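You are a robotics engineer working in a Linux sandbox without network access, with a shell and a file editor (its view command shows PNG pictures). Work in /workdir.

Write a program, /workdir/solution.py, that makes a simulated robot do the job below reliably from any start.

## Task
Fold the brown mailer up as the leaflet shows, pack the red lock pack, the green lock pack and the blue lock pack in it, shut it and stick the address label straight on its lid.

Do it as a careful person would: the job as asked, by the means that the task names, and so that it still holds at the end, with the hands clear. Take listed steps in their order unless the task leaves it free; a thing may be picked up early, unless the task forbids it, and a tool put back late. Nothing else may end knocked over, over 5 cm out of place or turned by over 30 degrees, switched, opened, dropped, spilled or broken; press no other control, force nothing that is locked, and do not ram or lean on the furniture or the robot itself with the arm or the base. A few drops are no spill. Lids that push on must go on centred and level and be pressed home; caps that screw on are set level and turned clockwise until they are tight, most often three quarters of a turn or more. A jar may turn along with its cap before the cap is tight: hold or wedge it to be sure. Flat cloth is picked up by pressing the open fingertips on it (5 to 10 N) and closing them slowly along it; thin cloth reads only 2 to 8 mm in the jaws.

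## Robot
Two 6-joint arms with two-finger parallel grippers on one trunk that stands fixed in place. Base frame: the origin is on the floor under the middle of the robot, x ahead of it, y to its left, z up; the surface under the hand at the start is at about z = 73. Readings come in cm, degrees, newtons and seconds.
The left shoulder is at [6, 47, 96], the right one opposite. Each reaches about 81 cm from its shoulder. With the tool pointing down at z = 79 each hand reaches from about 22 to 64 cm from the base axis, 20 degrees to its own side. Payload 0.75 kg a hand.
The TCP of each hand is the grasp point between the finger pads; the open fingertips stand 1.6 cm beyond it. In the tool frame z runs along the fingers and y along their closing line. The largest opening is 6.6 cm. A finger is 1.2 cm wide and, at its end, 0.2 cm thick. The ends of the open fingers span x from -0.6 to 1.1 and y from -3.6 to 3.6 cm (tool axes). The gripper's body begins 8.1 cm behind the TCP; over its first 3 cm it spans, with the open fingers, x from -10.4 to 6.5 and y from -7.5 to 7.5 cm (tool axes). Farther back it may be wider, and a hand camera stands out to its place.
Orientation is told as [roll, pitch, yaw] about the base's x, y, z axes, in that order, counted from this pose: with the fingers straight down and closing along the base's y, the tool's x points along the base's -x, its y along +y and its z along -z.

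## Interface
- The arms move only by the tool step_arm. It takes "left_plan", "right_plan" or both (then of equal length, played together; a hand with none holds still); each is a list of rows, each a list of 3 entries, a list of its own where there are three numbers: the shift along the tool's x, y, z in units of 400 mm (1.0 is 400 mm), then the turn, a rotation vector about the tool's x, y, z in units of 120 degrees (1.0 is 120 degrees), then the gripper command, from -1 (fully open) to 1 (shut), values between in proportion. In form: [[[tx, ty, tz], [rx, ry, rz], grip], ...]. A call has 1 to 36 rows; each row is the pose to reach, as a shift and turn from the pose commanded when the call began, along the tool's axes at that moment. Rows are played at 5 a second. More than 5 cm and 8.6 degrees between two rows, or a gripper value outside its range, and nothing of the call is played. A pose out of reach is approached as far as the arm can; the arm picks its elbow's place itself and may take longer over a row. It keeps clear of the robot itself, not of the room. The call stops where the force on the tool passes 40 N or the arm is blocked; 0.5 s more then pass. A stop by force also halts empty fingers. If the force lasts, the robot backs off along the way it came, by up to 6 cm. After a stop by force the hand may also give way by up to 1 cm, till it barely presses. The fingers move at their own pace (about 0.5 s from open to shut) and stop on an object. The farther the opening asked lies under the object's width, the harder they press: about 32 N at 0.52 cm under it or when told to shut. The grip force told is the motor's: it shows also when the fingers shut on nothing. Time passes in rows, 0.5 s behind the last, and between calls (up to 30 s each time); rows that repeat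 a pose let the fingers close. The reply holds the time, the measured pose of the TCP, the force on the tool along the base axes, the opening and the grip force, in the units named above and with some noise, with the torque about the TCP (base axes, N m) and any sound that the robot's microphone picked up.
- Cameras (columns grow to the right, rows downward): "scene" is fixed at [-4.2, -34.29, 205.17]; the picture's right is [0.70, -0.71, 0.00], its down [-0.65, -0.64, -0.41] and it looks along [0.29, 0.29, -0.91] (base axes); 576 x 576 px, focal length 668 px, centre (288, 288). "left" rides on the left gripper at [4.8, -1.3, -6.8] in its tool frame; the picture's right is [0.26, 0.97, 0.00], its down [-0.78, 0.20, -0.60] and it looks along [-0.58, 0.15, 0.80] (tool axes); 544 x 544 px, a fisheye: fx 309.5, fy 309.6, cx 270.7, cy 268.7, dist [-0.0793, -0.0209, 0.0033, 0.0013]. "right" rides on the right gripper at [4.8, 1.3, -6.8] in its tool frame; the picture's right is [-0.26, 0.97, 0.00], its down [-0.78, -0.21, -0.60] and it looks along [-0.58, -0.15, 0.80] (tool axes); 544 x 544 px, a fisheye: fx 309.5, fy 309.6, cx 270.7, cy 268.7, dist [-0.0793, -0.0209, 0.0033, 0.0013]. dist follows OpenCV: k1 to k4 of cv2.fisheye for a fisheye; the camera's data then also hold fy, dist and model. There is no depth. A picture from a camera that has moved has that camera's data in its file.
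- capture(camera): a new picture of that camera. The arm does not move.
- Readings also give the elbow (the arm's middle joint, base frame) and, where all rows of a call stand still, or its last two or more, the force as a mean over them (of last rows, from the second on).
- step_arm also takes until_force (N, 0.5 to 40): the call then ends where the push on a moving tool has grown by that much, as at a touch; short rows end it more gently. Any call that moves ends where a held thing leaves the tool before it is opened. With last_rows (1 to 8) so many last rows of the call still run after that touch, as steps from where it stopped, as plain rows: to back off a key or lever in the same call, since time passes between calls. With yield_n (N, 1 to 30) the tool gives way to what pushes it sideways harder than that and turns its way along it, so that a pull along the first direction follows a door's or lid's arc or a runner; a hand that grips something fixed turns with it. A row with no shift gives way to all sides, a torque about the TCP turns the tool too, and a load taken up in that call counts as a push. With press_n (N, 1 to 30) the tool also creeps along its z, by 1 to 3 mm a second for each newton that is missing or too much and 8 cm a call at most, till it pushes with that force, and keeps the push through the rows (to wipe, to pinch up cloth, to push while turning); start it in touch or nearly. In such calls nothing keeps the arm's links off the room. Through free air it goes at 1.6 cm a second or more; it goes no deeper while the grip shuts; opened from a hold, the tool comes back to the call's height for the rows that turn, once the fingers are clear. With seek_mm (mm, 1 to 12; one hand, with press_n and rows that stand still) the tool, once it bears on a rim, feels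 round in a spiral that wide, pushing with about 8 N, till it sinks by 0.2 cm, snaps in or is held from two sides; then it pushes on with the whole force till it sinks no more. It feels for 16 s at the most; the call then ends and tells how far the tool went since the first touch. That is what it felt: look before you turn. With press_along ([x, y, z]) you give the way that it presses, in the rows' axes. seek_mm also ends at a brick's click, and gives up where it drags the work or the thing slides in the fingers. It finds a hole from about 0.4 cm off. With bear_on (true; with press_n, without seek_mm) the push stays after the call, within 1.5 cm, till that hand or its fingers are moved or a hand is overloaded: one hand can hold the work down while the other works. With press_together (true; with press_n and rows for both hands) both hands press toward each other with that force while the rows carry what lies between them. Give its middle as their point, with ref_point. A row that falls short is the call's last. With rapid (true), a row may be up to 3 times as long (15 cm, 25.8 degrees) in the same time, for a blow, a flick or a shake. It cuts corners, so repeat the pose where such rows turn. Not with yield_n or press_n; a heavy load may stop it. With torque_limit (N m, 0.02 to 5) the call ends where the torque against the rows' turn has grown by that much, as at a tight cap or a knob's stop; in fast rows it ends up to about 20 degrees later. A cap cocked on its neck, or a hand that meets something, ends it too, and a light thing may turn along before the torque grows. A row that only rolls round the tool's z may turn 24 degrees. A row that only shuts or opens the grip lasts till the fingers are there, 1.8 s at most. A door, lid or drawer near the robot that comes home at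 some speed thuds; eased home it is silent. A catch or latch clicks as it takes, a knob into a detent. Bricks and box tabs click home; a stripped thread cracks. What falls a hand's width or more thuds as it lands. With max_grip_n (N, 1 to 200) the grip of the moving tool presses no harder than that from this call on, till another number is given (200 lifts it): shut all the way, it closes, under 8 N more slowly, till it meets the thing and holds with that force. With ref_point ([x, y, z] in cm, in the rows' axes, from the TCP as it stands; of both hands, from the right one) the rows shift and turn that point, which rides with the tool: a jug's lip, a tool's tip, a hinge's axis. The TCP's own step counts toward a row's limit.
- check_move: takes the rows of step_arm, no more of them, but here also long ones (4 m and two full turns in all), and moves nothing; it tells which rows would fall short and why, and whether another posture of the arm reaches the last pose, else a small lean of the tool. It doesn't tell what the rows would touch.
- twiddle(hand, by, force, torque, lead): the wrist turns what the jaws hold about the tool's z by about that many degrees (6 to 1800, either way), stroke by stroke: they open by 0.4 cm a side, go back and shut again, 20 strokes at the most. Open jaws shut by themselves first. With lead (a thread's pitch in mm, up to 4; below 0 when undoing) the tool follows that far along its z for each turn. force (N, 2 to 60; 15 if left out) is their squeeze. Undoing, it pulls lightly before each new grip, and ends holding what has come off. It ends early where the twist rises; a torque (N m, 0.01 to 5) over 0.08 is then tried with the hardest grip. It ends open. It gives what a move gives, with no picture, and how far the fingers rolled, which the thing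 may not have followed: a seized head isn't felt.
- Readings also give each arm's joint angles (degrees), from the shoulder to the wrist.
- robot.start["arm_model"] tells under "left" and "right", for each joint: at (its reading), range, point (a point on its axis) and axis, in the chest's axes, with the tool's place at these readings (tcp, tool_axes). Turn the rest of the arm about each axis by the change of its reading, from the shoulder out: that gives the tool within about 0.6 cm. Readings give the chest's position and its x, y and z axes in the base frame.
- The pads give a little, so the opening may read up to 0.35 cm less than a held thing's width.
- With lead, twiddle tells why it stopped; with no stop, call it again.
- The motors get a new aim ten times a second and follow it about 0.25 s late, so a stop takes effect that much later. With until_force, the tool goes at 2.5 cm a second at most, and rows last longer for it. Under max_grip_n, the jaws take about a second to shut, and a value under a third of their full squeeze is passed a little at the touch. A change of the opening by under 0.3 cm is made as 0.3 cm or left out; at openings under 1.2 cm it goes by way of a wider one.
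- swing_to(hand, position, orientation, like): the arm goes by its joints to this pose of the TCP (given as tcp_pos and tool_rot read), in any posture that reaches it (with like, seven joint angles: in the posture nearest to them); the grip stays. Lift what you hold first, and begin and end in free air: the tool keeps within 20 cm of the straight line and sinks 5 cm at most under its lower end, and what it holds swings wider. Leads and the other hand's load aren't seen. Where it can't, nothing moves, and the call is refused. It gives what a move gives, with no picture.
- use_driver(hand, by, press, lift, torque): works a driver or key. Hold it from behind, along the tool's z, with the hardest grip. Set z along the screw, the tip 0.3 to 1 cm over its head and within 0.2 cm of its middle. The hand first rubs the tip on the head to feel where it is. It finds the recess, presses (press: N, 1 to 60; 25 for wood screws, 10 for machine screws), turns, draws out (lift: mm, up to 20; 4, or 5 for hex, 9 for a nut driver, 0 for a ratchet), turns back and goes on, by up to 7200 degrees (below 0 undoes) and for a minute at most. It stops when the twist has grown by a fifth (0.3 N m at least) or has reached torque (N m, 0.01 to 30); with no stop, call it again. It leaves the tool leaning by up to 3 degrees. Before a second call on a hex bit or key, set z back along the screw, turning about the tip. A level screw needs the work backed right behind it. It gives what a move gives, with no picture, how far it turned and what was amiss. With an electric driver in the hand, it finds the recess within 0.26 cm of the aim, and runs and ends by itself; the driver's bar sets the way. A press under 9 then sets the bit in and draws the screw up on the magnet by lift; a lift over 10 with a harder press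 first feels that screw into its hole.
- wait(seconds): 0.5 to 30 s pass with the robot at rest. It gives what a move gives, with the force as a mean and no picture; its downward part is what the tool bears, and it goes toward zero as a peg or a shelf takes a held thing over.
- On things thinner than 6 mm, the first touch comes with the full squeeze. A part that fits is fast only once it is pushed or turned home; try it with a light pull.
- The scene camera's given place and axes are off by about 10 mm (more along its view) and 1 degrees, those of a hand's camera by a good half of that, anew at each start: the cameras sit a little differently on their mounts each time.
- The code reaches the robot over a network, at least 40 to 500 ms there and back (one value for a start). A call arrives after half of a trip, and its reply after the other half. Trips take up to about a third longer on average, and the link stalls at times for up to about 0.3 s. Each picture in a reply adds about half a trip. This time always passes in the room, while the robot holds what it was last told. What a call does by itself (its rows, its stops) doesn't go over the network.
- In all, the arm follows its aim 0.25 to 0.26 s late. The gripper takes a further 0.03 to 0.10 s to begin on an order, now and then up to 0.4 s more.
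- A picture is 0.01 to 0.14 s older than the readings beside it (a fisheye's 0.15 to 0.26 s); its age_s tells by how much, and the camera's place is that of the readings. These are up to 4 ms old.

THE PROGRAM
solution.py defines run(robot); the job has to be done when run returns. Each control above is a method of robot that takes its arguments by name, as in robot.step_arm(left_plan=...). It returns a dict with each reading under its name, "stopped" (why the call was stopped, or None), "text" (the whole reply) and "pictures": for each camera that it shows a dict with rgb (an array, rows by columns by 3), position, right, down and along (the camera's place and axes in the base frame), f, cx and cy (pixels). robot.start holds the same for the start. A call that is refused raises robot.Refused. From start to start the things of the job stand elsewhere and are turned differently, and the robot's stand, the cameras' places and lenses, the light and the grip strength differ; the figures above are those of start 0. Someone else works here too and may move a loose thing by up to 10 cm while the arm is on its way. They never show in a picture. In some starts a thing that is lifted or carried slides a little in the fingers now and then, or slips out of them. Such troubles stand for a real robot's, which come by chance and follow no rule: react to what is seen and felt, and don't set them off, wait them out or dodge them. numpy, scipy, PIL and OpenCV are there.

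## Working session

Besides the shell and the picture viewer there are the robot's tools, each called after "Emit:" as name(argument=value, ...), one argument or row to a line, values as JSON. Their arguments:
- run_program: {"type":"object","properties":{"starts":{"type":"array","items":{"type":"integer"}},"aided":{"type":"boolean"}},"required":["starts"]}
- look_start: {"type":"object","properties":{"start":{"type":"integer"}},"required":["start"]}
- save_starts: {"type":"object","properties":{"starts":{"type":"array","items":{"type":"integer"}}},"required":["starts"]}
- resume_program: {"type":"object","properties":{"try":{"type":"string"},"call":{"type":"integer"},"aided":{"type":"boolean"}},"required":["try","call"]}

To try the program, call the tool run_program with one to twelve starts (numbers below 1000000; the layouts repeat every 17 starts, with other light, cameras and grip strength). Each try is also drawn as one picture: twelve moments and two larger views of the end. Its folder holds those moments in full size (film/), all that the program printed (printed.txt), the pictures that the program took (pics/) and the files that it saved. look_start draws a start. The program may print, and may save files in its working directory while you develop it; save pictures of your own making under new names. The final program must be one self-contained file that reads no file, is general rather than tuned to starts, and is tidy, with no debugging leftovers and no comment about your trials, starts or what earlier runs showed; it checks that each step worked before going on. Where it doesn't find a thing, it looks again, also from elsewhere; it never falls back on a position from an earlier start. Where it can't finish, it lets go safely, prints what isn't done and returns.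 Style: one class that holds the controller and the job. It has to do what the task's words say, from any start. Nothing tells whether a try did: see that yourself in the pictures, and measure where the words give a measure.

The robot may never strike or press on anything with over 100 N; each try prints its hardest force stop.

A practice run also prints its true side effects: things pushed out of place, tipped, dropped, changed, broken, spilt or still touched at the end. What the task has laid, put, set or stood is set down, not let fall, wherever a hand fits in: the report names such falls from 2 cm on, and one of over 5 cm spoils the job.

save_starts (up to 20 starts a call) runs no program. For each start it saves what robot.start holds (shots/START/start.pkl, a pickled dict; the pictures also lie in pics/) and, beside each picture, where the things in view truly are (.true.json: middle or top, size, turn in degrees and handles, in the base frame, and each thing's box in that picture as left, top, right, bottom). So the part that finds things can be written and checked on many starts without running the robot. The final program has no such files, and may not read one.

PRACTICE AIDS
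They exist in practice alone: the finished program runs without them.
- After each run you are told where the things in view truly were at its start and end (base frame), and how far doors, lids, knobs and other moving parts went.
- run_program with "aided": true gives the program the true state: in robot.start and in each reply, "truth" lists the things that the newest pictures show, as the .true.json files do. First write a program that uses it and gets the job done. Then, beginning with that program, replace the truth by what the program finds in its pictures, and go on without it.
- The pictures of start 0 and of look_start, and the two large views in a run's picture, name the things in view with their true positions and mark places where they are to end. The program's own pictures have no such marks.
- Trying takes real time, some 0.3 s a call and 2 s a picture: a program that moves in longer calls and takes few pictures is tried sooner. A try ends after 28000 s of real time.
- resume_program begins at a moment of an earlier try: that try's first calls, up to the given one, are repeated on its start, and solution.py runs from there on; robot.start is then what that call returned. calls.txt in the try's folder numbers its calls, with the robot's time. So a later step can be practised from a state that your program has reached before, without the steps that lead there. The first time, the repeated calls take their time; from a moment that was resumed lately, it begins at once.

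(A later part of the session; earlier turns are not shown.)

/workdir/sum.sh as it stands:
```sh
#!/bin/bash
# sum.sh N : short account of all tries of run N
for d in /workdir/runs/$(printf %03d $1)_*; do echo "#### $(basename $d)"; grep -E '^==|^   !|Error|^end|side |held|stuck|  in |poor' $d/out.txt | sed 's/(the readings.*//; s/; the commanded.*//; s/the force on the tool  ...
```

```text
truly, parts that move: brown mailer left lid wing turns from 90 (shut) to 0 (open) degrees: 0 at the start, 0 to 53.4 on the way, 17.5 at the end; brown mailer left back ear turns from 90 (shut) to 0 (open) degrees: 0 at the start, -78.8 to 0.4 on the way, -37.6 at the end; brown mailer right back ear turns from 90 (shut) to 0 (open) degrees: 0 at the start, -70.2 to 1.4 on the way, -38.2 at the end; brown mailer right outer wall turns from 90 (shut) to 0 (open) degrees: -0 at the start, -1.3 to 2.3 on the way, -0 at the end; brown mailer lid turns from 90 (shut) to 0 (open) degrees: -0 at the start, -71.7 to 7.9 on the way, -34.8 at the end; brown mailer right wall top turns from 90 (shut) to 0 (open) degrees: 0 at the start, -0.3 to 3 on the way, -0 at the end; brown mailer tuck flap turns from 90 (shut) to 0 (open) degrees: -0 at the start, -0 to 0.3 on the way, 0.3 at the end; brown mailer back wall turns from 90 (shut) to 0 (open) degrees: -0 at the start, -0.1 to 137.1 on the way, 99.1 at the end

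start 40: the program ran to its end; ended at 251 s after 152 calls; force stops 5, the hardest at 44 N; side effects: none; picture: runs/098_start40/film.png
truly, at the start (base frame, cm): brown mailer middle [27.4, -3.2, 73.1], turned -96.0 degrees; red lock pack middle [33.2, 27.2, 74.0], turned -103.0 degrees; brown mailer inside top [27.8, -3.2, 73.3], turned -96.0 degrees; green lock pack middle [59.7, 28.5, 74.0], turned 35.0 degrees; blue lock pack middle [52.0, 14.5, 74.0], turned 54.0 degrees; address label middle [33.4, -31.8, 80.5], turned -90.0 degrees; brown mailer right back ear middle [35.2, -15.6, 73.1], turned to 0.0 degrees (shut 90.0, open 0.0); brown mailer right lid wing middle [44.3, -15.4, 73.1], turned to 0.0 degrees (shut 90.0, open 0.0); label feeder middle [37.2, -31.8, 76.7], turned -90.0 degrees; brown mailer back wall middle [36.4, -4.1, 73.1], turned to -0.0 degrees (shut 90.0, open 0.0); brown mailer right outer wall middle [26.2, -15.7, 73.1], turned to -0.0 degrees (shut 90.0, open 0.0); brown mailer lid middle [45.3, -4.9, 73.1], turned to -0.0 degrees (shut 90.0, open 0.0); brown mailer right wall top middle [25.9, -19.1, 73.1], turned to 0.0 degrees (shut 90.0, open 0.0); brown mailer right inner wall middle [25.5, -22.5, 73.1], turned to 0.0 degrees (shut 90.0, open 0.0); brown mailer left inner wall middle [29.3, 16.1, 73.1], turned to 0.0 degrees (shut 90.0, open 0.0); brown mailer left wall top middle [28.9, 12.7, 73.1], turned to 0.0 degrees (shut 90.0, open 0.0)
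truly, at the end (base frame, cm): brown mailer middle [32.0, 0.7, 73.2], turned -95.0 degrees; red lock pack middle [55.5, 14.6, 74.0], turned -90.0 degrees; brown mailer inside top [32.4, 0.7, 73.3], turned -95.0 degrees; green lock pack middle [55.1, 28.6, 74.0], turned 90.0 degrees; blue lock pack middle [55.7, 21.6, 74.0], turned 90.0 degrees; address label middle [33.8, -31.5, 80.5], turned -92.0 degrees; brown mailer right lid wing middle [46.9, -11.3, 79.8], turned to 0.1 degrees (shut 90.0, open 0.0); brown mailer right back ear middle [39.2, -11.6, 74.8], turned to 0.6 degrees (shut 90.0, open 0.0); brown mailer left inner wall middle [33.8, 20.1, 73.1], turned to 0.1 degrees (shut 90.0, open 0.0); brown mailer left wall top middle [33.4, 16.7, 73.2], turned to -0.1 degrees (shut 90.0, open 0.0); brown mailer right wall top middle [30.5, -15.2, 73.2], turned to -0.0 degrees (shut 90.0, open 0.0); brown mailer right inner wall middle [30.1, -18.6, 73.2], turned to 0.0 degrees (shut 90.0, open 0.0); brown mailer right outer wall middle [30.8, -11.7, 73.2], turned to 0.0 degrees (shut 90.0, open 0.0); brown mailer left outer wall middle [33.1, 13.2, 73.2], turned to -0.0 degrees (shut 90.0, open 0.0); brown mailer left back ear middle [41.4, 11.5, 74.8], turned to 0.2 degrees (shut 90.0, open 0.0); brown mailer left lid wing middle [48.5, 9.7, 80.4], turned to 17.9 degrees (shut 90.0, open 0.0)
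truly, parts that move: brown mailer right back ear turns from 90 (shut) to 0 (open) degrees: 0 at the start, -1.1 to 0.6 on the way, 0.6 at the end; brown mailer right lid wing turns from 90 (shut) to 0 (open) degrees: 0 at the start, 0 to 0.1 on the way, 0.1 at the end; brown mailer back wall turns from 90 (shut) to 0 (open) degrees: -0 at the start, -0.1 to -0 on the way, -0 at the end; brown mailer right outer wall turns from 90 (shut) to 0 (open) degrees: -0 at the start, -0.2 to 2.4 on the way, 0 at the end; brown mailer lid turns from 90 (shut) to 0 (open) degrees: -0 at the start, -0.6 to 6 on the way, -0.6 at the end; brown mailer right wall top turns from 90 (shut) to 0 (open) degrees: 0 at the start, -0.4 to 2.6 on the way, -0 at the end; brown mailer right inner wall turns from 90 (shut) to 0 (open) degrees: 0 at the start, 0 to 2.4 on the way, 0 at the end; brown mailer left inner wall turns from 90 (shut) to 0 (open) degrees: 0 at the start, 0 to 0.2 on the way, 0.1 at the end

start 41: the program ran to its end; ended at 44 s after 30 calls; force stops 0; side effects: none; picture: runs/098_start41/film.png
truly, at the start (base frame, cm): brown mailer middle [30.5, -5.2, 73.1], turned -53.0 degrees; red lock pack middle [28.2, 18.0, 74.0], turned -102.0 degrees; brown mailer inside top [30.8, -4.9, 73.3], turned -53.0 degrees; green lock pack middle [46.4, 23.3, 74.0], turned -79.0 degrees; blue lock pack middle [50.7, 10.7, 74.3], turned -58.0 degrees; address label middle [43.7, -37.4, 80.5], turned -71.0 degrees; brown mailer right outer wall middle [38.0, -15.2, 73.1], turned to -0.0 degrees (shut 90.0, open 0.0); brown mailer right wall top middle [40.1, -17.9, 73.1], turned to 0.0 degrees (shut 90.0, open 0.0); brown mailer right inner wall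 middle [42.2, -20.7, 73.1], turned to 0.0 degrees (shut 90.0, open 0.0); brown mailer right front ear middle [30.4, -19.8, 73.1], turned to -0.0 degrees (shut 90.0, open 0.0); brown mailer left lid wing middle [38.6, 14.1, 73.1], turned to 0.0 degrees (shut 90.0, open 0.0); brown mailer right back ear middle [44.6, -9.1, 73.1], turned to -0.0 degrees (shut 90.0, open 0.0); brown mailer left back ear middle [30.7, 9.5, 73.1], turned to 0.0 degrees (shut 90.0, open 0.0); brown mailer front wall middle [23.3, -10.6, 73.1], turned to 0.0 degrees (shut 90.0, open 0.0); label feeder middle [47.3, -36.2, 76.7], turned -71.0 degrees; brown mailer back wall middle [37.8, 0.3, 73.1], turned to -0.0 degrees (shut 90.0, open 0.0)
truly, at the end (base frame, cm): brown mailer middle [30.5, -5.2, 73.1], turned -53.0 degrees; red lock pack middle [28.2, 18.0, 74.0], turned -102.0 degrees; brown mailer inside top [30.8, -4.9, 73.3], turned -53.0 degrees; green lock pack middle [46.4, 23.3, 74.0], turned -79.0 degrees; blue lock pack middle [50.7, 10.7, 74.3], turned -58.0 degrees; address label middle [43.7, -37.4, 80.5], turned -71.0 degrees; brown mailer right front ear middle [30.4, -19.8, 73.1], turned to -0.0 degrees (shut 90.0, open 0.0); brown mailer right outer wall middle [38.0, -15.2, 73.1], turned to -0.0 degrees (shut 90.0, open 0.0); brown mailer right wall top middle [40.1, -17.9, 73.1], turned to 0.0 degrees (shut 90.0, open 0.0); brown mailer left lid wing middle [38.6, 14.1, 73.1], turned to 0.0 degrees (shut 90.0, open 0.0); brown mailer right inner wall middle [42.2, -20.7, 73.1], turned to 0.0 degrees (shut 90.0, open 0.0); brown mailer left back ear middle [30.7, 9.5, 73.1], turned to 0.0 degrees (shut 90.0, open 0.0); brown mailer front wall middle [23.3, -10.6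, 73.1], turned to 0.0 degrees (shut 90.0, open 0.0); brown mailer right back ear middle [44.6, -9.1, 73.1], turned to -0.0 degrees (shut 90.0, open 0.0); brown mailer left inner wall middle [18.9, 10.3, 73.1], turned to 0.0 degrees (shut 90.0, open 0.0); brown mailer left wall top middle [20.9, 7.6, 73.1], turned to 0.0 degrees (shut 90.0, open 0.0)
truly, parts that move: brown mailer right outer wall turns from 90 (shut) to 0 (open) degrees: -0 at the start, -0 to -0 on the way, -0 at the end; brown mailer right wall top turns from 90 (shut) to 0 (open) degrees: 0 at the start, 0 to 0 on the way, 0 at the end; brown mailer right inner wall turns from 90 (shut) to 0 (open) degrees: 0 at the start, 0 to 0 on the way, 0 at the end; brown mailer right front ear turns from 90 (shut) to 0 (open) degrees: -0 at the start, -0 to -0 on the way, -0 at the end; brown mailer left lid wing turns from 90 (shut) to 0 (open) degrees: 0 at the start, 0 to 0 on the way, 0 at the end; brown mailer right back ear turns from 90 (shut) to 0 (open) degrees: -0 at the start, -0 to -0 on the way, -0 at the end; brown mailer left back ear turns from 90 (shut) to 0 (open) degrees: 0 at the start, 0 to 0 on the way, 0 at the end; brown mailer front wall turns from 90 (shut) to 0 (open) degrees: 0 at the start, 0 to 0 on the way, 0 at the end

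start 43: the program ran to its end; ended at 884 s after 416 calls; force stops 2, the hardest at 40 N; side effects: none; picture: runs/098_start43/film.png
truly, at the start (base frame, cm): brown mailer middle [30.3, 0.8, 73.2], turned -68.0 degrees; red lock pack middle [32.4, 25.9, 74.0], turned 6.0 degrees; brown mailer inside top [30.6, 1.0, 73.3], turned -68.0 degrees; green lock pack middle [50.2, 15.8, 74.3], turned -3.0 degrees; blue lock pack middle [57.0, 16.5, 74.2], turned 172.0 degrees; address label middle [33.4, -36.6, 80.5], turned -97.0 degrees; brown mailer right outer wall middle [35.0, -10.7, 73.2], turned to -0.0 degrees (shut 90.0, open 0.0); brown mailer right wall top middle [36.3, -13.9, 73.2], turned to -0.0 degrees (shut 90.0, open 0.0); brown mailer left back ear middle [34.1, 15.0, 73.2], turned to 0.0 degrees (shut 90.0, open 0.0); brown mailer left lid wing middle [42.9, 17.4, 73.1], turned to 0.0 degrees (shut 90.0, open 0.0); brown mailer right inner wall middle [37.6, -17.1, 73.2], turned to -0.0 degrees (shut 90.0, open 0.0); brown mailer right front ear middle [26.4, -13.3, 73.2], turned to -0.0 degrees (shut 90.0, open 0.0); brown mailer right back ear middle [42.9, -6.5, 73.2], turned to -0.0 degrees (shut 90.0, open 0.0); brown mailer front wall middle [21.9, -2.6, 73.1], turned to 0.0 degrees (shut 90.0, open 0.0); brown mailer left outer wall middle [25.5, 12.4, 73.2], turned to 0.0 degrees (shut 90.0, open 0.0); brown mailer left wall top middle [24.2, 15.6, 73.2], turned to -0.0 degrees (shut 90.0, open 0.0)
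truly, at the end (base frame, cm): brown mailer middle [34.5, 1.0, 73.1], turned -91.0 degrees; red lock pack middle [35.2, -1.3, 74.3], turned 89.0 degrees; brown mailer inside top [34.9, 1.0, 73.3], turned -91.0 degrees; green lock pack middle [36.5, 2.8, 75.7], turned 178.0 degrees; blue lock pack middle [56.1, 26.3, 74.0], turned -90.0 degrees; address label middle [33.4, -36.6, 80.5], turned -97.0 degrees; brown mailer right lid wing middle [44.0, -9.7, 84.0], turned to 0.1 degrees (shut 90.0, open 0.0); brown mailer left lid wing middle [44.0, 11.3, 84.3], turned to 12.1 degrees (shut 90.0, open 0.0); brown mailer right wall top middle [34.4, -8.0, 79.5], turned to 82.4 degrees (shut 90.0, open 0.0); brown mailer left wall top middle [34.7, 10.0, 79.5], turned to 82.9 degrees (shut 90.0, open 0.0); brown mailer right outer wall middle [34.4, -8.3, 76.3], turned to 89.6 degrees (shut 90.0, open 0.0); brown mailer right inner wall middle [34.4, -7.6, 76.4], turned to 96.9 degrees (shut 90.0, open 0.0); brown mailer right front ear middle [31.1, -7.9, 76.2], turned to 89.5 degrees (shut 90.0, open 0.0); brown mailer right back ear middle [37.7, -8.1, 76.2], turned to 89.5 degrees (shut 90.0, open 0.0); brown mailer left outer wall middle [34.7, 10.4, 76.3], turned to 89.6 degrees (shut 90.0, open 0.0); brown mailer left inner wall middle [34.7, 9.6, 76.4], turned to 96.4 degrees (shut 90.0, open 0.0)
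truly, parts that move: brown mailer right outer wall turns from 90 (shut) to 0 (open) degrees: -0 at the start, -0.3 to 90.4 on the way, 89.6 at the end; brown mailer right wall top turns from 90 (shut) to 0 (open) degrees: -0 at the start, -1.9 to 97.8 on the way, 82.4 at the end; brown mailer left back ear turns from 90 (shut) to 0 (open) degrees: 0 at the start, -78.8 to 146.3 on the way, 89.5 at the end; brown mailer left lid wing turns from 90 (shut) to 0 (open) degrees: 0 at the start, 0 to 41.5 on the way, 12.1 at the end; brown mailer right inner wall turns from 90 (shut) to 0 (open) degrees: -0 at the start, -0 to 109.3 on the way, 96.9 at the end; brown mailer right front ear turns from 90 (shut) to 0 (open) degrees: -0 at the start, -49.8 to 154.1 on the way, 89.5 at the end; brown mailer right back ear turns from 90 (shut) to 0 (open) degrees: -0 at the start, -49.3 to 139.3 on the way, 89.5 at the end; brown mailer front wall turns from 90 (shut) to 0 (open) degrees: 0 at the start, 0 to 152.4 on the way, 90.4 at the end

start 44: the program ran to its end; ended at 542 s after 250 calls; force stops 5, the hardest at 40 N; side effects: none; picture: runs/098_start44/film.png
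truly, at the start (base frame, cm): brown mailer middle [30.3, -12.0, 73.1], turned -80.0 degrees; red lock pack middle [28.2, 17.7, 74.0], turned -17.0 degrees; brown mailer inside top [30.7, -11.9, 73.3], turned -80.0 degrees; green lock pack middle [41.7, 15.7, 74.0], turned 69.0 degrees; blue lock pack middle [63.7, 17.7, 74.0], turned 58.0 degrees; address label middle [40.3, -37.2, 80.5], turned -121.0 degrees; brown mailer right back ear middle [41.1, -21.8, 73.1], turned to 0.0 degrees (shut 90.0, open 0.0); brown mailer left back ear middle [37.0, 1.0, 73.1], turned to 0.0 degrees (shut 90.0, open 0.0); brown mailer left lid wing middle [46.1, 1.6, 73.1], turned to 0.0 degrees (shut 90.0, open 0.0); brown mailer right outer wall middle [32.5, -24.3, 73.1], turned to -0.0 degrees (shut 90.0, open 0.0); brown mailer right wall top middle [33.1, -27.7, 73.1], turned to 0.0 degrees (shut 90.0, open 0.0); brown mailer left inner wall middle [26.8, 7.1, 73.1], turned to 0.0 degrees (shut 90.0, open 0.0); brown mailer right lid wing middle [49.9, -19.2, 73.1], turned to 0.0 degrees (shut 90.0, open 0.0); label feeder middle [43.6, -39.1, 76.7], turned -121.0 degrees; brown mailer right inner wall middle [33.7, -31.1, 73.1], turned to 0.0 degrees (shut 90.0, open 0.0); brown mailer left wall top middle [27.4, 3.7, 73.1], turned to 0.0 degrees (shut 90.0, open 0.0)
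truly, at the end (base frame, cm): brown mailer middle [33.8, -2.2, 73.1], turned -89.0 degrees; red lock pack middle [56.2, 12.3, 74.0], turned 91.0 degrees; brown mailer inside top [34.2, -2.2, 73.3], turned -89.0 degrees; green lock pack middle [56.1, 12.5, 76.0], turned -90.0 degrees; blue lock pack middle [63.7, 17.7, 74.0], turned 58.0 degrees; address label middle [40.3, -37.2, 80.5], turned -121.0 degrees; brown mailer left lid wing middle [43.0, 8.4, 84.3], turned to 12.4 degrees (shut 90.0, open 0.0); brown mailer right lid wing middle [43.8, -12.6, 84.0], turned to 0.1 degrees (shut 90.0, open 0.0); brown mailer right back ear middle [41.9, -12.9, 76.1], turned to -45.1 degrees (shut 90.0, open 0.0); brown mailer left back ear middle [41.5, 8.7, 76.1], turned to -45.1 degrees (shut 90.0, open 0.0); brown mailer tuck flap middle [48.9, -2.0, 90.6], turned to 0.2 degrees (shut 90.0, open 0.0); brown mailer lid middle [43.6, -2.1, 83.9], turned to -35.8 degrees (shut 90.0, open 0.0); brown mailer right inner wall middle [34.2, -21.7, 73.2], turned to 0.0 degrees (shut 90.0, open 0.0); brown mailer left inner wall middle [33.4, 17.2, 73.1], turned to 0.2 degrees (shut 90.0, open 0.0); brown mailer right wall top middle [34.1, -18.2, 73.2], turned to -0.1 degrees (shut 90.0, open 0.0); brown mailer left wall top middle [33.5, 13.7, 73.2], turned to -0.2 degrees (shut 90.0, open 0.0)
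truly, parts that move: brown mailer right back ear turns from 90 (shut) to 0 (open) degrees: 0 at the start, -55.8 to 0.1 on the way, -45.1 at the end; brown mailer left back ear turns from 90 (shut) to 0 (open) degrees: 0 at the start, -78.8 to 0.2 on the way, -45.1 at the end; brown mailer left lid wing turns from 90 (shut) to 0 (open) degrees: 0 at the start, 0 to 43 on the way, 12.4 at the end; brown mailer right outer wall turns from 90 (shut) to 0 (open) degrees: -0 at the start, -0.3 to 2.4 on the way, 0 at the end; brown mailer right wall top turns from 90 (shut) to 0 (open) degrees: 0 at the start, -0.4 to 3.2 on the way, -0.1 at the end; brown mailer left inner wall turns from 90 (shut) to 0 (open) degrees: 0 at the start, -0.1 to 0.3 on the way, 0.2 at the end; brown mailer right lid wing turns from 90 (shut) to 0 (open) degrees: 0 at the start, 0 to 0.1 on the way, 0.1 at the end; brown mailer right inner wall turns from 90 (shut) to 0 (open) degrees: 0 at the start, 0 to 2.2 on the way, 0 at the end

start 45: the program ran to its end; ended at 273 s after 128 calls; force stops 5, the hardest at 41 N; side effects: none; picture: runs/098_start45/film.png
truly, at the start (base frame, cm): brown mailer middle [26.7, 9.0, 73.2], turned -104.0 degrees; red lock pack middle [53.2, 19.1, 74.2], turned 119.0 degrees; brown mailer inside top [27.1, 8.9, 73.3], turned -104.0 degrees; green lock pack middle [26.2, 32.0, 74.2], turned 172.0 degrees; blue lock pack middle [58.5, 31.7, 74.0], turned -86.0 degrees; address label middle [35.4, -33.2, 80.5], turned -85.0 degrees; brown mailer right back ear middle [32.6, -4.4, 73.2], turned to -0.0 degrees (shut 90.0, open 0.0); brown mailer left inner wall middle [31.4, 27.9, 73.1], turned to 0.0 degrees (shut 90.0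, open 0.0); brown mailer right lid wing middle [41.6, -5.5, 73.1], turned to 0.0 degrees (shut 90.0, open 0.0); brown mailer left back ear middle [38.2, 18.1, 73.2], turned to -0.0 degrees (shut 90.0, open 0.0); brown mailer back wall middle [35.5, 6.8, 73.2], turned to -0.0 degrees (shut 90.0, open 0.0); brown mailer left wall top middle [30.6, 24.5, 73.1], turned to -0.0 degrees (shut 90.0, open 0.0); brown mailer right outer wall middle [23.7, -3.1, 73.1], turned to -0.0 degrees (shut 90.0, open 0.0); brown mailer lid middle [44.1, 4.7, 73.1], turned to 0.0 degrees (shut 90.0, open 0.0); brown mailer right wall top middle [22.8, -6.5, 73.1], turned to 0.0 degrees (shut 90.0, open 0.0); brown mailer left lid wing middle [46.7, 14.9, 73.1], turned to -0.0 degrees (shut 90.0, open 0.0)
truly, at the end (base frame, cm): brown mailer middle [35.3, 0.9, 73.2], turned -95.0 degrees; red lock pack middle [55.6, 24.9, 74.0], turned 90.0 degrees; brown mailer inside top [35.7, 0.9, 73.3], turned -95.0 degrees; green lock pack middle [55.5, 17.9, 74.0], turned 90.0 degrees; blue lock pack middle [58.5, 31.7, 74.0], turned -86.0 degrees; address label middle [35.8, -32.8, 80.5], turned -88.0 degrees; brown mailer right lid wing middle [50.3, -11.1, 79.7], turned to 0.1 degrees (shut 90.0, open 0.0); brown mailer left inner wall middle [37.1, 20.2, 73.1], turned to 0.0 degrees (shut 90.0, open 0.0); brown mailer right back ear middle [42.6, -11.5, 74.8], turned to 0.1 degrees (shut 90.0, open 0.0); brown mailer left wall top middle [36.8, 16.8, 73.2], turned to -0.0 degrees (shut 90.0, open 0.0); brown mailer right inner wall middle [33.5, -18.4, 73.2], turned to 0.2 degrees (shut 90.0, open 0.0); brown mailer right wall top middle [33.8, -15.0, 73.2], turned to -0.2 degrees (shut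 90.0, open 0.0); brown mailer left outer wall middle [36.5, 13.3, 73.2], turned to 0.0 degrees (shut 90.0, open 0.0); brown mailer right outer wall middle [34.1, -11.5, 73.2], turned to 0.0 degrees (shut 90.0, open 0.0); brown mailer left back ear middle [44.8, 11.7, 74.8], turned to 0.4 degrees (shut 90.0, open 0.0); brown mailer left lid wing middle [51.9, 9.8, 80.3], turned to 18.1 degrees (shut 90.0, open 0.0)
truly, parts that move: brown mailer right back ear turns from 90 (shut) to 0 (open) degrees: -0 at the start, -1.9 to 0.1 on the way, 0.1 at the end; brown mailer left inner wall turns from 90 (shut) to 0 (open) degrees: 0 at the start, -0.1 to 0.2 on the way, 0 at the end; brown mailer right lid wing turns from 90 (shut) to 0 (open) degrees: 0 at the start, 0 to 0.1 on the way, 0.1 at the end; brown mailer left back ear turns from 90 (shut) to 0 (open) degrees: -0 at the start, -0 to 0.4 on the way, 0.4 at the end; brown mailer back wall turns from 90 (shut) to 0 (open) degrees: -0 at the start, -0.2 to -0 on the way, -0 at the end; brown mailer left wall top turns from 90 (shut) to 0 (open) degrees: -0 at the start, -0.3 to -0 on the way, -0 at the end; brown mailer right outer wall turns from 90 (shut) to 0 (open) degrees: -0 at the start, -0.1 to 2.4 on the way, 0 at the end; brown mailer lid turns from 90 (shut) to 0 (open) degrees: 0 at the start, 0 to 6.9 on the way, 6.7 at the end

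start 47: the program ran to its end; ended at 764 s after 353 calls; force stops 2, the hardest at 40 N; side effects: none; picture: runs/098_start47/film.png
truly, at the start (base frame, cm): brown mailer middle [23.9, -6.0, 73.1], turned -82.0 degrees; red lock pack middle [21.3, 22.8, 74.0], turned 13.0 degrees; brown mailer inside top [24.2, -5.9, 73.3], turned -82.0 degrees; green lock pack middle [31.2, 22.1, 74.0], turned -74.0 degrees; blue lock pack middle [40.6, 22.2, 74.0], turned -93.0 degrees; address label middle [49.8, -33.9, 80.5], turned -124.0 degrees; brown mailer right back ear middle [34.4, -16.2, 73.1], turned to 0.0 degrees (shut 90.0, open 0.0); brown mailer back wall middle [32.8, -4.6, 73.1], turned to -0.0 degrees (shut 90.0, open 0.0); brown mailer right outer wall middle [25.7, -18.3, 73.1], turned to -0.0 degrees (shut 90.0, open 0.0); brown mailer right lid wing middle [43.2, -13.7, 73.1], turned to 0.0 degrees (shut 90.0, open 0.0); brown mailer lid middle [41.6, -3.3, 73.1], turned to -0.0 degrees (shut 90.0, open 0.0); brown mailer right wall top middle [26.2, -21.8, 73.1], turned to 0.0 degrees (shut 90.0, open 0.0); brown mailer right inner wall middle [26.7, -25.2, 73.1], turned to 0.0 degrees (shut 90.0, open 0.0); brown mailer left back ear middle [31.0, 6.8, 73.1], turned to 0.0 degrees (shut 90.0, open 0.0); brown mailer left inner wall middle [21.0, 13.2, 73.1], turned to 0.0 degrees (shut 90.0, open 0.0); brown mailer left wall top middle [21.5, 9.8, 73.1], turned to 0.0 degrees (shut 90.0, open 0.0)
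truly, at the end (base frame, cm): brown mailer middle [40.6, 3.6, 73.1], turned -92.0 degrees; red lock pack middle [56.5, 15.8, 74.0], turned -90.0 degrees; brown mailer inside top [41.0, 3.6, 73.3], turned -92.0 degrees; green lock pack middle [56.2, 22.0, 74.0], turned 95.0 degrees; blue lock pack middle [54.4, 21.9, 76.0], turned 83.0 degrees; address label middle [49.8, -33.9, 80.5], turned -124.0 degrees; brown mailer left lid wing middle [51.3, 13.7, 84.0], turned to 17.1 degrees (shut 90.0, open 0.0); brown mailer right lid wing middle [51.2, -7.2, 83.5], turned to 0.1 degrees (shut 90.0, open 0.0); brown mailer left inner wall middle [41.2, 21.6, 76.5], turned to 17.2 degrees (shut 90.0, open 0.0); brown mailer left back ear middle [44.6, 12.9, 76.5], turned to 81.5 degrees (shut 90.0, open 0.0); brown mailer left front ear middle [37.7, 13.2, 76.1], turned to 79.1 degrees (shut 90.0, open 0.0); brown mailer right inner wall middle [40.0, -15.7, 74.0], turned to 14.3 degrees (shut 90.0, open 0.0); brown mailer left wall top middle [41.1, 19.5, 73.8], turned to 33.1 degrees (shut 90.0, open 0.0); brown mailer right back ear middle [48.4, -7.5, 75.9], turned to -42.7 degrees (shut 90.0, open 0.0); brown mailer left outer wall middle [41.0, 16.1, 73.4], turned to 3.9 degrees (shut 90.0, open 0.0); brown mailer right wall top middle [40.1, -12.4, 73.2], turned to 0.6 degrees (shut 90.0, open 0.0)
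truly, parts that move: brown mailer right back ear turns from 90 (shut) to 0 (open) degrees: 0 at the start, -51.3 to 0.1 on the way, -42.7 at the end; brown mailer back wall turns from 90 (shut) to 0 (open) degrees: -0 at the start, -0.1 to 137.9 on the way, 82.2 at the end; brown mailer right outer wall turns from 90 (shut) to 0 (open) degrees: -0 at the start, -0.2 to 2.4 on the way, 0.1 at the end; brown mailer right lid wing turns from 90 (shut) to 0 (open) degrees: 0 at the start, 0 to 0.1 on the way, 0.1 at the end; brown mailer lid turns from 90 (shut) to 0 (open) degrees: -0 at the start, -68.7 to 6.4 on the way, -37.6 at the end; brown mailer right wall top turns from 90 (shut) to 0 (open) degrees: 0 at the start, -0.5 to 3 on the way, 0.6 at the end; brown mailer right inner wall turns from 90 (shut) to 0 (open) degrees: 0 at the start, -0.1 to 42.7 on the way, 14.3 at the end; brown mailer left back ear turns from 90 (shut) to 0 (open) degrees: 0 at the start, -78.8 to 150.2 on the way, 81.5 at the end

start 49: the program ran to its end; ended at 1096 s after 542 calls; force stops 2, the hardest at 40 N; side effects: none; picture: runs/098_start49/film.png
truly, at the start (base frame, cm): brown mailer middle [31.3, -6.9, 73.1], turned -68.0 degrees; red lock pack middle [26.6, 17.4, 74.2], turned 4.0 degrees; brown mailer inside top [31.7, -6.7, 73.3], turned -68.0 degrees; green lock pack middle [45.6, 18.6, 74.0], turned 179.0 degrees; blue lock pack middle [56.3, 17.9, 74.0], turned 160.0 degrees; address label middle [40.1, -35.3, 80.5], turned -99.0 degrees; brown mailer right outer wall middle [35.9, -18.5, 73.1], turned to 0.0 degrees (shut 90.0, open 0.0); brown mailer right back ear middle [43.9, -14.4, 73.1], turned to 0.0 degrees (shut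 90.0, open 0.0); brown mailer right wall top middle [37.2, -21.7, 73.1], turned to 0.0 degrees (shut 90.0, open 0.0); brown mailer right inner wall middle [38.5, -24.9, 73.1], turned to 0.0 degrees (shut 90.0, open 0.0); brown mailer back wall middle [39.7, -3.5, 73.1], turned to 0.0 degrees (shut 90.0, open 0.0); brown mailer right front ear middle [27.3, -21.0, 73.2], turned to -0.0 degrees (shut 90.0, open 0.0); brown mailer right lid wing middle [51.9, -10.0, 73.1], turned to 0.0 degrees (shut 90.0, open 0.0); brown mailer front wall middle [22.9, -10.2, 73.2], turned to -0.0 degrees (shut 90.0, open 0.0); label feeder middle [43.9, -35.9, 76.7], turned -99.0 degrees; brown mailer lid middle [48.0, -0.3, 73.1], turned to -0.0 degrees (shut 90.0, open 0.0)
truly, at the end (base frame, cm): brown mailer middle [35.7, -3.9, 73.1], turned -65.0 degrees; red lock pack middle [39.0, -5.8, 74.3], turned -65.0 degrees; green lock pack middle [36.3, 0.0, 74.3], turned 115.0 degrees; blue lock pack middle [37.7, -3.0, 76.3], turned 115.0 degrees; address label middle [40.1, -35.3, 80.5], turned -99.0 degrees; brown mailer right lid wing middle [38.9, -10.9, 81.0], turned to 102.8 degrees (shut 90.0, open 0.0); brown mailer right wall top middle [39.6, -12.1, 79.5], turned to 79.9 degrees (shut 90.0, open 0.0); brown mailer tuck flap middle [30.3, -6.5, 85.0], turned to 59.5 degrees (shut 90.0, open 0.0); brown mailer right outer wall middle [39.7, -12.4, 76.3], turned to 89.6 degrees (shut 90.0, open 0.0); brown mailer right inner wall middle [39.4, -11.7, 76.5], turned to 99.4 degrees (shut 90.0, open 0.0); brown mailer lid middle [36.9, -3.4, 82.8], turned to 54.7 degrees (shut 90.0, open 0.0); brown mailer left lid wing middle [32.1, 3.5, 80.9], turned to 89.1 degrees (shut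 90.0, open 0.0); brown mailer left wall top middle [31.9, 4.2, 79.6], turned to 73.7 degrees (shut 90.0, open 0.0); brown mailer front wall middle [30.4, -6.4, 76.3], turned to 90.9 degrees (shut 90.0, open 0.0); brown mailer left outer wall middle [31.8, 4.5, 76.3], turned to 89.8 degrees (shut 90.0, open 0.0); brown mailer left inner wall middle [32.1, 3.9, 76.5], turned to 105.4 degrees (shut 90.0, open 0.0)
truly, parts that move: brown mailer right outer wall turns from 90 (shut) to 0 (open) degrees: 0 at the start, -0.1 to 90.4 on the way, 89.6 at the end; brown mailer right back ear turns from 90 (shut) to 0 (open) degrees: 0 at the start, -60.4 to 138.1 on the way, 89.5 at the end; brown mailer right wall top turns from 90 (shut) to 0 (open) degrees: 0 at the start, -0.6 to 92.2 on the way, 79.9 at the end; brown mailer right inner wall turns from 90 (shut) to 0 (open) degrees: 0 at the start, 0 to 109.8 on the way, 99.4 at the end; brown mailer back wall turns from 90 (shut) to 0 (open) degrees: 0 at the start, -0.1 to 137 on the way, 89.8 at the end; brown mailer right front ear turns from 90 (shut) to 0 (open) degrees: -0 at the start, -63.9 to 152 on the way, 89.5 at the end; brown mailer right lid wing turns from 90 (shut) to 0 (open) degrees: 0 at the start, 0 to 172 on the way, 102.8 at the end; brown mailer front wall turns from 90 (shut) to 0 (open) degrees: -0 at the start, -0 to 156.6 on the way, 90.9 at the end

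start 53: the program ran to its end; ended at 464 s after 202 calls; force stops 4, the hardest at 46 N; side effects: none; picture: runs/098_start53/film.png
truly, at the start (base frame, cm): brown mailer middle [23.6, -4.7, 73.1], turned -92.0 degrees; red lock pack middle [39.2, 19.4, 74.0], turned 15.0 degrees; brown mailer inside top [24.0, -4.7, 73.3], turned -92.0 degrees; green lock pack middle [52.0, 22.0, 74.0], turned -85.0 degrees; blue lock pack middle [35.9, 28.6, 74.0], turned 105.0 degrees; address label middle [46.4, -33.5, 80.5], turned -112.0 degrees; brown mailer back wall middle [32.7, -5.0, 73.1], turned to -0.0 degrees (shut 90.0, open 0.0); brown mailer right back ear middle [32.1, -16.6, 73.1], turned to 0.0 degrees (shut 90.0, open 0.0); brown mailer lid middle [41.5, -5.4, 73.1], turned to -0.0 degrees (shut 90.0, open 0.0); brown mailer right lid wing middle [41.2, -15.9, 73.1], turned to 0.0 degrees (shut 90.0, open 0.0); brown mailer right outer wall middle [23.1, -17.1, 73.1], turned to -0.0 degrees (shut 90.0, open 0.0); brown mailer left back ear middle [33.0, 6.6, 73.1], turned to 0.0 degrees (shut 90.0, open 0.0); brown mailer right wall top middle [23.0, -20.6, 73.1], turned to 0.0 degrees (shut 90.0, open 0.0); brown mailer left lid wing middle [42.0, 5.2, 73.1], turned to 0.0 degrees (shut 90.0, open 0.0); brown mailer tuck flap middle [50.1, -5.7, 73.1], turned to -0.0 degrees (shut 90.0, open 0.0); brown mailer right inner wall middle [22.8, -24.1, 73.1], turned to 0.0 degrees (shut 90.0, open 0.0)
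truly, at the end (base frame, cm): brown mailer middle [36.9, 1.0, 73.2], turned -90.0 degrees; red lock pack middle [55.8, 14.7, 74.0], turned -90.0 degrees; brown mailer inside top [37.3, 1.0, 73.3], turned -90.0 degrees; green lock pack middle [55.7, 28.6, 74.0], turned -90.0 degrees; blue lock pack middle [55.9, 21.7, 74.0], turned 90.0 degrees; address label middle [46.4, -33.5, 80.5], turned -112.0 degrees; brown mailer left lid wing middle [46.3, 11.6, 84.2], turned to 9.0 degrees (shut 90.0, open 0.0); brown mailer right lid wing middle [46.8, -9.5, 84.0], turned to 0.1 degrees (shut 90.0, open 0.0); brown mailer left back ear middle [44.7, 11.9, 76.1], turned to -45.2 degrees (shut 90.0, open 0.0); brown mailer right back ear middle [44.9, -9.8, 76.1], turned to -45.2 degrees (shut 90.0, open 0.0); brown mailer left inner wall middle [36.8, 20.4, 73.2], turned to 0.2 degrees (shut 90.0, open 0.0); brown mailer left wall top middle [36.8, 17.0, 73.2], turned to -0.2 degrees (shut 90.0, open 0.0); brown mailer right inner wall middle [37.0, -18.4, 73.2], turned to 0.2 degrees (shut 90.0, open 0.0); brown mailer right front ear middle [30.3, -10.6, 76.1], turned to -12.3 degrees (shut 90.0, open 0.0); brown mailer right wall top middle [37.0, -15.0, 73.2], turned to -0.2 degrees (shut 90.0, open 0.0); brown mailer left front ear middle [30.1, 12.5, 76.1], turned to -12.3 degrees (shut 90.0, open 0.0)
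truly, parts that move: brown mailer back wall turns from 90 (shut) to 0 (open) degrees: -0 at the start, -0.1 to 117.9 on the way, 100.1 at the end; brown mailer right back ear turns from 90 (shut) to 0 (open) degrees: 0 at the start, -56.5 to 0.1 on the way, -45.2 at the end; brown mailer lid turns from 90 (shut) to 0 (open) degrees: -0 at the start, -68.5 to 6.8 on the way, -35.6 at the end; brown mailer right lid wing turns from 90 (shut) to 0 (open) degrees: 0 at the start, 0 to 0.1 on the way, 0.1 at the end; brown mailer right outer wall turns from 90 (shut) to 0 (open) degrees: -0 at the start, -0.1 to 2.4 on the way, 0 at the end; brown mailer left back ear turns from 90 (shut) to 0 (open) degrees: 0 at the start, -78.8 to 0.2 on the way, -45.2 at the end; brown mailer right wall top turns from 90 (shut) to 0 (open) degrees: 0 at the start, -0.4 to 2.8 on the way, -0.2 at the end; brown mailer left lid wing turns from 90 (shut) to 0 (open) degrees: 0 at the start, 0 to 41 on the way, 9 at the end

start 56: the program ran to its end; ended at 236 s after 134 calls; force stops 5, the hardest at 47 N; side effects: none; picture: runs/098_start56/film.png
truly, at the start (base frame, cm): brown mailer middle [25.8, 4.2, 73.1], turned -72.0 degrees; red lock pack middle [28.0, 29.5, 74.0], turned -87.0 degrees; brown mailer inside top [26.2, 4.4, 73.3], turned -72.0 degrees; green lock pack middle [39.0, 31.0, 74.0], turned 113.0 degrees; blue lock pack middle [47.7, 21.5, 74.2], turned 121.0 degrees; address label middle [33.9, -33.8, 80.5], turned -81.0 degrees; brown mailer right back ear middle [37.9, -4.0, 73.2], turned to -0.0 degrees (shut 90.0, open 0.0); brown mailer right outer wall middle [29.7, -7.6, 73.1], turned to -0.0 degrees (shut 90.0, open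 0.0); brown mailer right wall top middle [30.8, -10.9, 73.1], turned to -0.0 degrees (shut 90.0, open 0.0); brown mailer right inner wall middle [31.9, -14.2, 73.1], turned to -0.0 degrees (shut 90.0, open 0.0); brown mailer back wall middle [34.4, 7.1, 73.1], turned to -0.0 degrees (shut 90.0, open 0.0); brown mailer right lid wing middle [46.2, -0.1, 73.1], turned to 0.0 degrees (shut 90.0, open 0.0); brown mailer right front ear middle [21.0, -9.6, 73.1], turned to -0.0 degrees (shut 90.0, open 0.0); brown mailer lid middle [42.8, 9.9, 73.1], turned to -0.0 degrees (shut 90.0, open 0.0); brown mailer front wall middle [17.2, 1.4, 73.1], turned to 0.0 degrees (shut 90.0, open 0.0); brown mailer left lid wing middle [39.6, 19.9, 73.1], turned to 0.0 degrees (shut 90.0, open 0.0)
truly, at the end (base frame, cm): brown mailer middle [32.3, 1.1, 73.2], turned -91.0 degrees; red lock pack middle [55.7, 24.2, 74.0], turned 91.0 degrees; brown mailer inside top [32.7, 1.1, 73.3], turned -91.0 degrees; green lock pack middle [55.4, 17.1, 74.0], turned -90.0 degrees; blue lock pack middle [55.6, 31.0, 74.0], turned 90.0 degrees; address label middle [34.7, -33.1, 80.5], turned -87.0 degrees; brown mailer right lid wing middle [48.2, -9.8, 79.6], turned to 0.1 degrees (shut 90.0, open 0.0); brown mailer right inner wall middle [31.9, -18.3, 73.2], turned to 0.1 degrees (shut 90.0, open 0.0); brown mailer right back ear middle [40.5, -10.7, 74.8], turned to -0.2 degrees (shut 90.0, open 0.0); brown mailer right wall top middle [32.0, -14.9, 73.2], turned to -0.1 degrees (shut 90.0, open 0.0); brown mailer left inner wall middle [32.8, 20.5, 73.1], turned to 0.1 degrees (shut 90.0, open 0.0); brown mailer left lid wing middle [48.3, 11.1, 80.3], turned to 20.0 degrees (shut 90.0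, open 0.0); brown mailer left wall top middle [32.7, 17.0, 73.2], turned to -0.1 degrees (shut 90.0, open 0.0); brown mailer left back ear middle [41.0, 12.5, 74.8], turned to 0.3 degrees (shut 90.0, open 0.0); brown mailer right outer wall middle [32.1, -11.4, 73.2], turned to 0.0 degrees (shut 90.0, open 0.0); brown mailer left outer wall middle [32.6, 13.6, 73.2], turned to -0.0 degrees (shut 90.0, open 0.0)
truly, parts that move: brown mailer right back ear turns from 90 (shut) to 0 (open) degrees: -0 at the start, -2.2 to -0 on the way, -0.2 at the end; brown mailer right outer wall turns from 90 (shut) to 0 (open) degrees: -0 at the start, -0.2 to 2.4 on the way, 0 at the end; brown mailer right wall top turns from 90 (shut) to 0 (open) degrees: -0 at the start, -0.3 to 2.8 on the way, -0.1 at the end; brown mailer right inner wall turns from 90 (shut) to 0 (open) degrees: -0 at the start, -0 to 1.6 on the way, 0.1 at the end; brown mailer back wall turns from 90 (shut) to 0 (open) degrees: -0 at the start, -0.1 to -0 on the way, -0 at the end; brown mailer right lid wing turns from 90 (shut) to 0 (open) degrees: 0 at the start, 0 to 0.1 on the way, 0.1 at the end; brown mailer right front ear turns from 90 (shut) to 0 (open) degrees: -0 at the start, -0 to 2 on the way, 1 at the end; brown mailer lid turns from 90 (shut) to 0 (open) degrees: -0 at the start, -0.4 to 6.7 on the way, -0.4 at the end
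```

```bash
cd /workdir; ./sum.sh 98 | cut -c1-130
```

```text
#### 098_start34
survey@20 clear_table@79 raise_lid@104 t=194.7 13:47
   !106 [201.7] stopped in row 10 (left hand):  at 40 N 
   !112 [215.0] stopped in row 11 (right hand):  at 40 N 
   !118 [228.3] stopped in row 10 (left hand):  at 40 N 
   !124 [241.5] stopped in row 9 (right hand):  at 40 N 
   !130 [254.8] stopped in row 9 (right hand):  at 40 N 
FailedError the mailer could not be brought into place
end @142 t=265.5
#### 098_start35
survey@20 clear_table@73 raise_lid@97 fold_front@134 t=315.4 13:51
   !155 [371.0] stopped in row 4 (left hand):  at 40 N 
   !157 [375.1] stopped in row 8 (left hand):  at 40 N 
   !159 [379.1] stopped in row 7 (left hand):  at 40 N 
fold_back@172 open_sides@202 fold_left_ears@221 t=542.3 13:57
   !237 [584.3] stopped in row 2 (right hand):  at 40 N 
   side left clicks 0 [0.64 0.71 0.63]
   side left clicks 0 [0.67 0.74 0.72]
   side left clicks 0 [0.63 0.71 0.74]
   side left clicks 0 [0.6  0.66 0.67]
FailedError the left side could not be rolled in
end @327 t=772.6
#### 098_start37
survey@20 clear_table@74 raise_lid@112 fold_front@153 t=333.4 13:51
   !174 [380.9] stopped in row 5 (left hand):  at 40 N 
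   !176 [384.4] stopped in row 7 (left hand):  at 40 N 
   !182 [393.5] stopped (left hand):  at 40 N 
fold_back@191 t=409.7 13:54
   poor look 0.4680365296803653
   poor look 0.4680365296803653
   poor look 0.4683257918552036
FailedError the mailer was lost from sight
end @221 t=454.8
#### 098_start40
survey@22 clear_table@88 raise_lid@114 t=188.2 13:47
   !116 [195.3] stopped in row 11 (right hand):  at 42 N 
   !122 [206.9] stopped in row 5 (right hand):  at 41 N 
   !128 [218.2] stopped in row 5 (right hand):  at 40 N 
   !134 [229.9] stopped in row 9 (right hand):  at 44 N 
   !140 [241.9] stopped in row 9 (right hand):  at 42 N 
FailedError the mailer could not be brought into place
end @152 t=250.7
#### 098_start41
survey@22 t=33.9 13:42
FailedError there is no room to put the blue pack aside
end @30 t=42.2
#### 098_start43
survey@20 clear_table@87 raise_lid@112 fold_front@153 t=346.6 13:51
   !176 [401.3] stopped in row 4 (left hand):  at 40 N 
fold_back@188 t=437.1 13:54
   !190 [444.0] stopped in row 10 (right hand):  at 40 N 
open_sides@237 fold_left_ears@256 t=596.5 13:58
   !275 [641.5] heard: click, click
   side left clicks 2 [0.88 0.63 0.61]
fold_left_side@283 fold_right_ears@303 t=698.1 14:02
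   !318 [731.3] heard: click, click
   side right clicks 2 [0.92 0.79 0.56]
fold_right_side@328 t=747.6 14:03
  in (([ 0.77, -2.35,  0.3 ]), (0.5951303440352346))
  in (([4.26, 2.02, 0.3 ]), (177.12033132479615))
FailedError the green pack was not found
end @416 t=883.0
#### 098_start44
survey@20 clear_table@66 raise_lid@103 fold_front@181 t=404.4 13:53
   !208 [468.1] stopped in row 4 (left hand):  at 40 N 
   !210 [471.5] stopped in row 7 (left hand):  at 40 N 
   !212 [474.8] stopped in row 6 (left hand):  at 40 N 
fold_back@226 t=511.3 13:57
   !228 [518.0] stopped in row 10 (left hand):  at 40 N 
   !234 [530.2] stopped in row 10 (left hand):  at 40 N 
   poor look 0.5359628770301624
   poor look 0.5359628770301624
   poor look 0.5400943396226415
FailedError the mailer was lost from sight
end @250 t=541.9
#### 098_start45
survey@20 clear_table@63 raise_lid@90 t=193.0 13:47
   !92 [201.2] stopped in row 14 (right hand):  at 40 N 
   !98 [215.7] stopped in row 9 (right hand):  at 40 N 
   !104 [229.9] stopped in row 9 (right hand):  at 41 N 
   !110 [244.3] stopped in row 10 (right hand):  at 40 N 
   !116 [258.6] stopped in row 9 (right hand):  at 40 N 
FailedError the mailer could not be brought into place
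end @128 t=271.5
#### 098_start47
survey@20 clear_table@81 raise_lid@105 fold_front@146 t=303.3 13:51
   !168 [352.9] stopped in row 4 (left hand):  at 40 N 
fold_back@181 t=388.3 13:53
   !183 [395.3] stopped in row 11 (right hand):  at 40 N 
   !212 [452.6] stopped in row 7 (left hand): the held thing left the tool
open_sides@242 fold_left_ears@261 t=559.0 13:58
   side left clicks 0 [0.65 0.7  0.75]
   side left clicks 0 [0.62 0.69 0.76]
   side left clicks 0 [0.62 0.69 0.79]
   side left clicks 0 [0.64 0.65 0.76]
FailedError the left side could not be rolled in
end @353 t=763.7
#### 098_start49
survey@20 clear_table@87 raise_lid@111 fold_front@152 t=336.3 13:51
   !174 [389.6] stopped in row 4 (left hand):  at 40 N 
   !176 [393.8] stopped in row 8 (left hand):  at 40 N 
fold_back@190 open_sides@230 fold_left_ears@249 t=574.0 13:58
   !278 [635.1] heard: click, click
   side left clicks 2 [0.86 0.58 0.54]
fold_left_side@288 fold_right_ears@307 t=695.4 14:02
   !321 [727.4] heard: click, click
   side right clicks 2 [0.9  0.81 0.64]
fold_right_side@331 t=744.3 14:04
  in (([ 1.27, -2.74,  0.3 ]), (0.4728395591997723))
  in (([0.73, 3.34, 0.3 ]), (-0.428144177608721))
  in (([0.8 , 0.29, 2.3 ]), (179.71774017767402))
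pack@387 crease_lid@422 t=917.1 14:09
   poor look 0.2698412698412698
   !485 [1028.7] right hand out of reach, row 14 (row 14: the arm would meet the robot's body; short by 3.3 cm and 1.0 degrees)
   !487 [1031.0] right hand out of reach, row 1 (row 1: the arm would meet the robot's body; short by 0.5 cm and 0.0 degrees)
   !489 [1032.1] right hand out of reach, row 1 (row 1: the arm would meet the robot's body; short by 0.9 cm and 1.0 degrees)
   !491 [1033.5] right hand out of reach, row 1 (row 1: the arm would meet the robot's body; short by 0.8 cm and 1.0 degrees)
   !493 [1035.1] right hand out of reach, row 1 (row 1: the arm would meet the robot's body; short by 0.3 cm and 1.0 degrees)
   !495 [1036.5] right hand out of reach, row 2 (row 2: the arm would meet the robot's body; short by 0.4 cm and 1.0 degrees)
   !497 [1038.0] left hand out of reach, row 2 (row 2: the arm can't take that pose from this posture; short by 0.5 cm and 3.0 deg
   poor look 0.19730941704035873
FailedError the lid does not stay shut
end @542 t=1095.2
#### 098_start53
survey@20 clear_table@69 raise_lid@95 fold_front@146 t=340.1 13:51
   !166 [391.1] stopped in row 5 (left hand):  at 46 N 
   !168 [394.9] stopped in row 7 (left hand):  at 40 N 
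   !170 [398.8] stopped in row 6 (left hand):  at 40 N 
fold_back@184 t=439.0 13:54
   !186 [447.3] stopped in row 15 (left hand):  at 40 N 
   poor look 0.5496828752642706
   poor look 0.5496828752642706
   poor look 0.5437100213219617
FailedError the mailer was lost from sight
end @202 t=462.3
#### 098_start56
survey@20 clear_table@71 raise_lid@96 t=173.8 13:47
   !98 [180.9] stopped in row 12 (right hand):  at 40 N 
   !104 [192.1] stopped in row 5 (right hand):  at 44 N 
   !110 [204.0] stopped in row 9 (right hand):  at 43 N 
   !116 [215.6] stopped in row 5 (right hand):  at 47 N 
   !122 [226.9] stopped in row 5 (right hand):  at 46 N 
FailedError the mailer could not be brought into place
end @134 t=236.0
```

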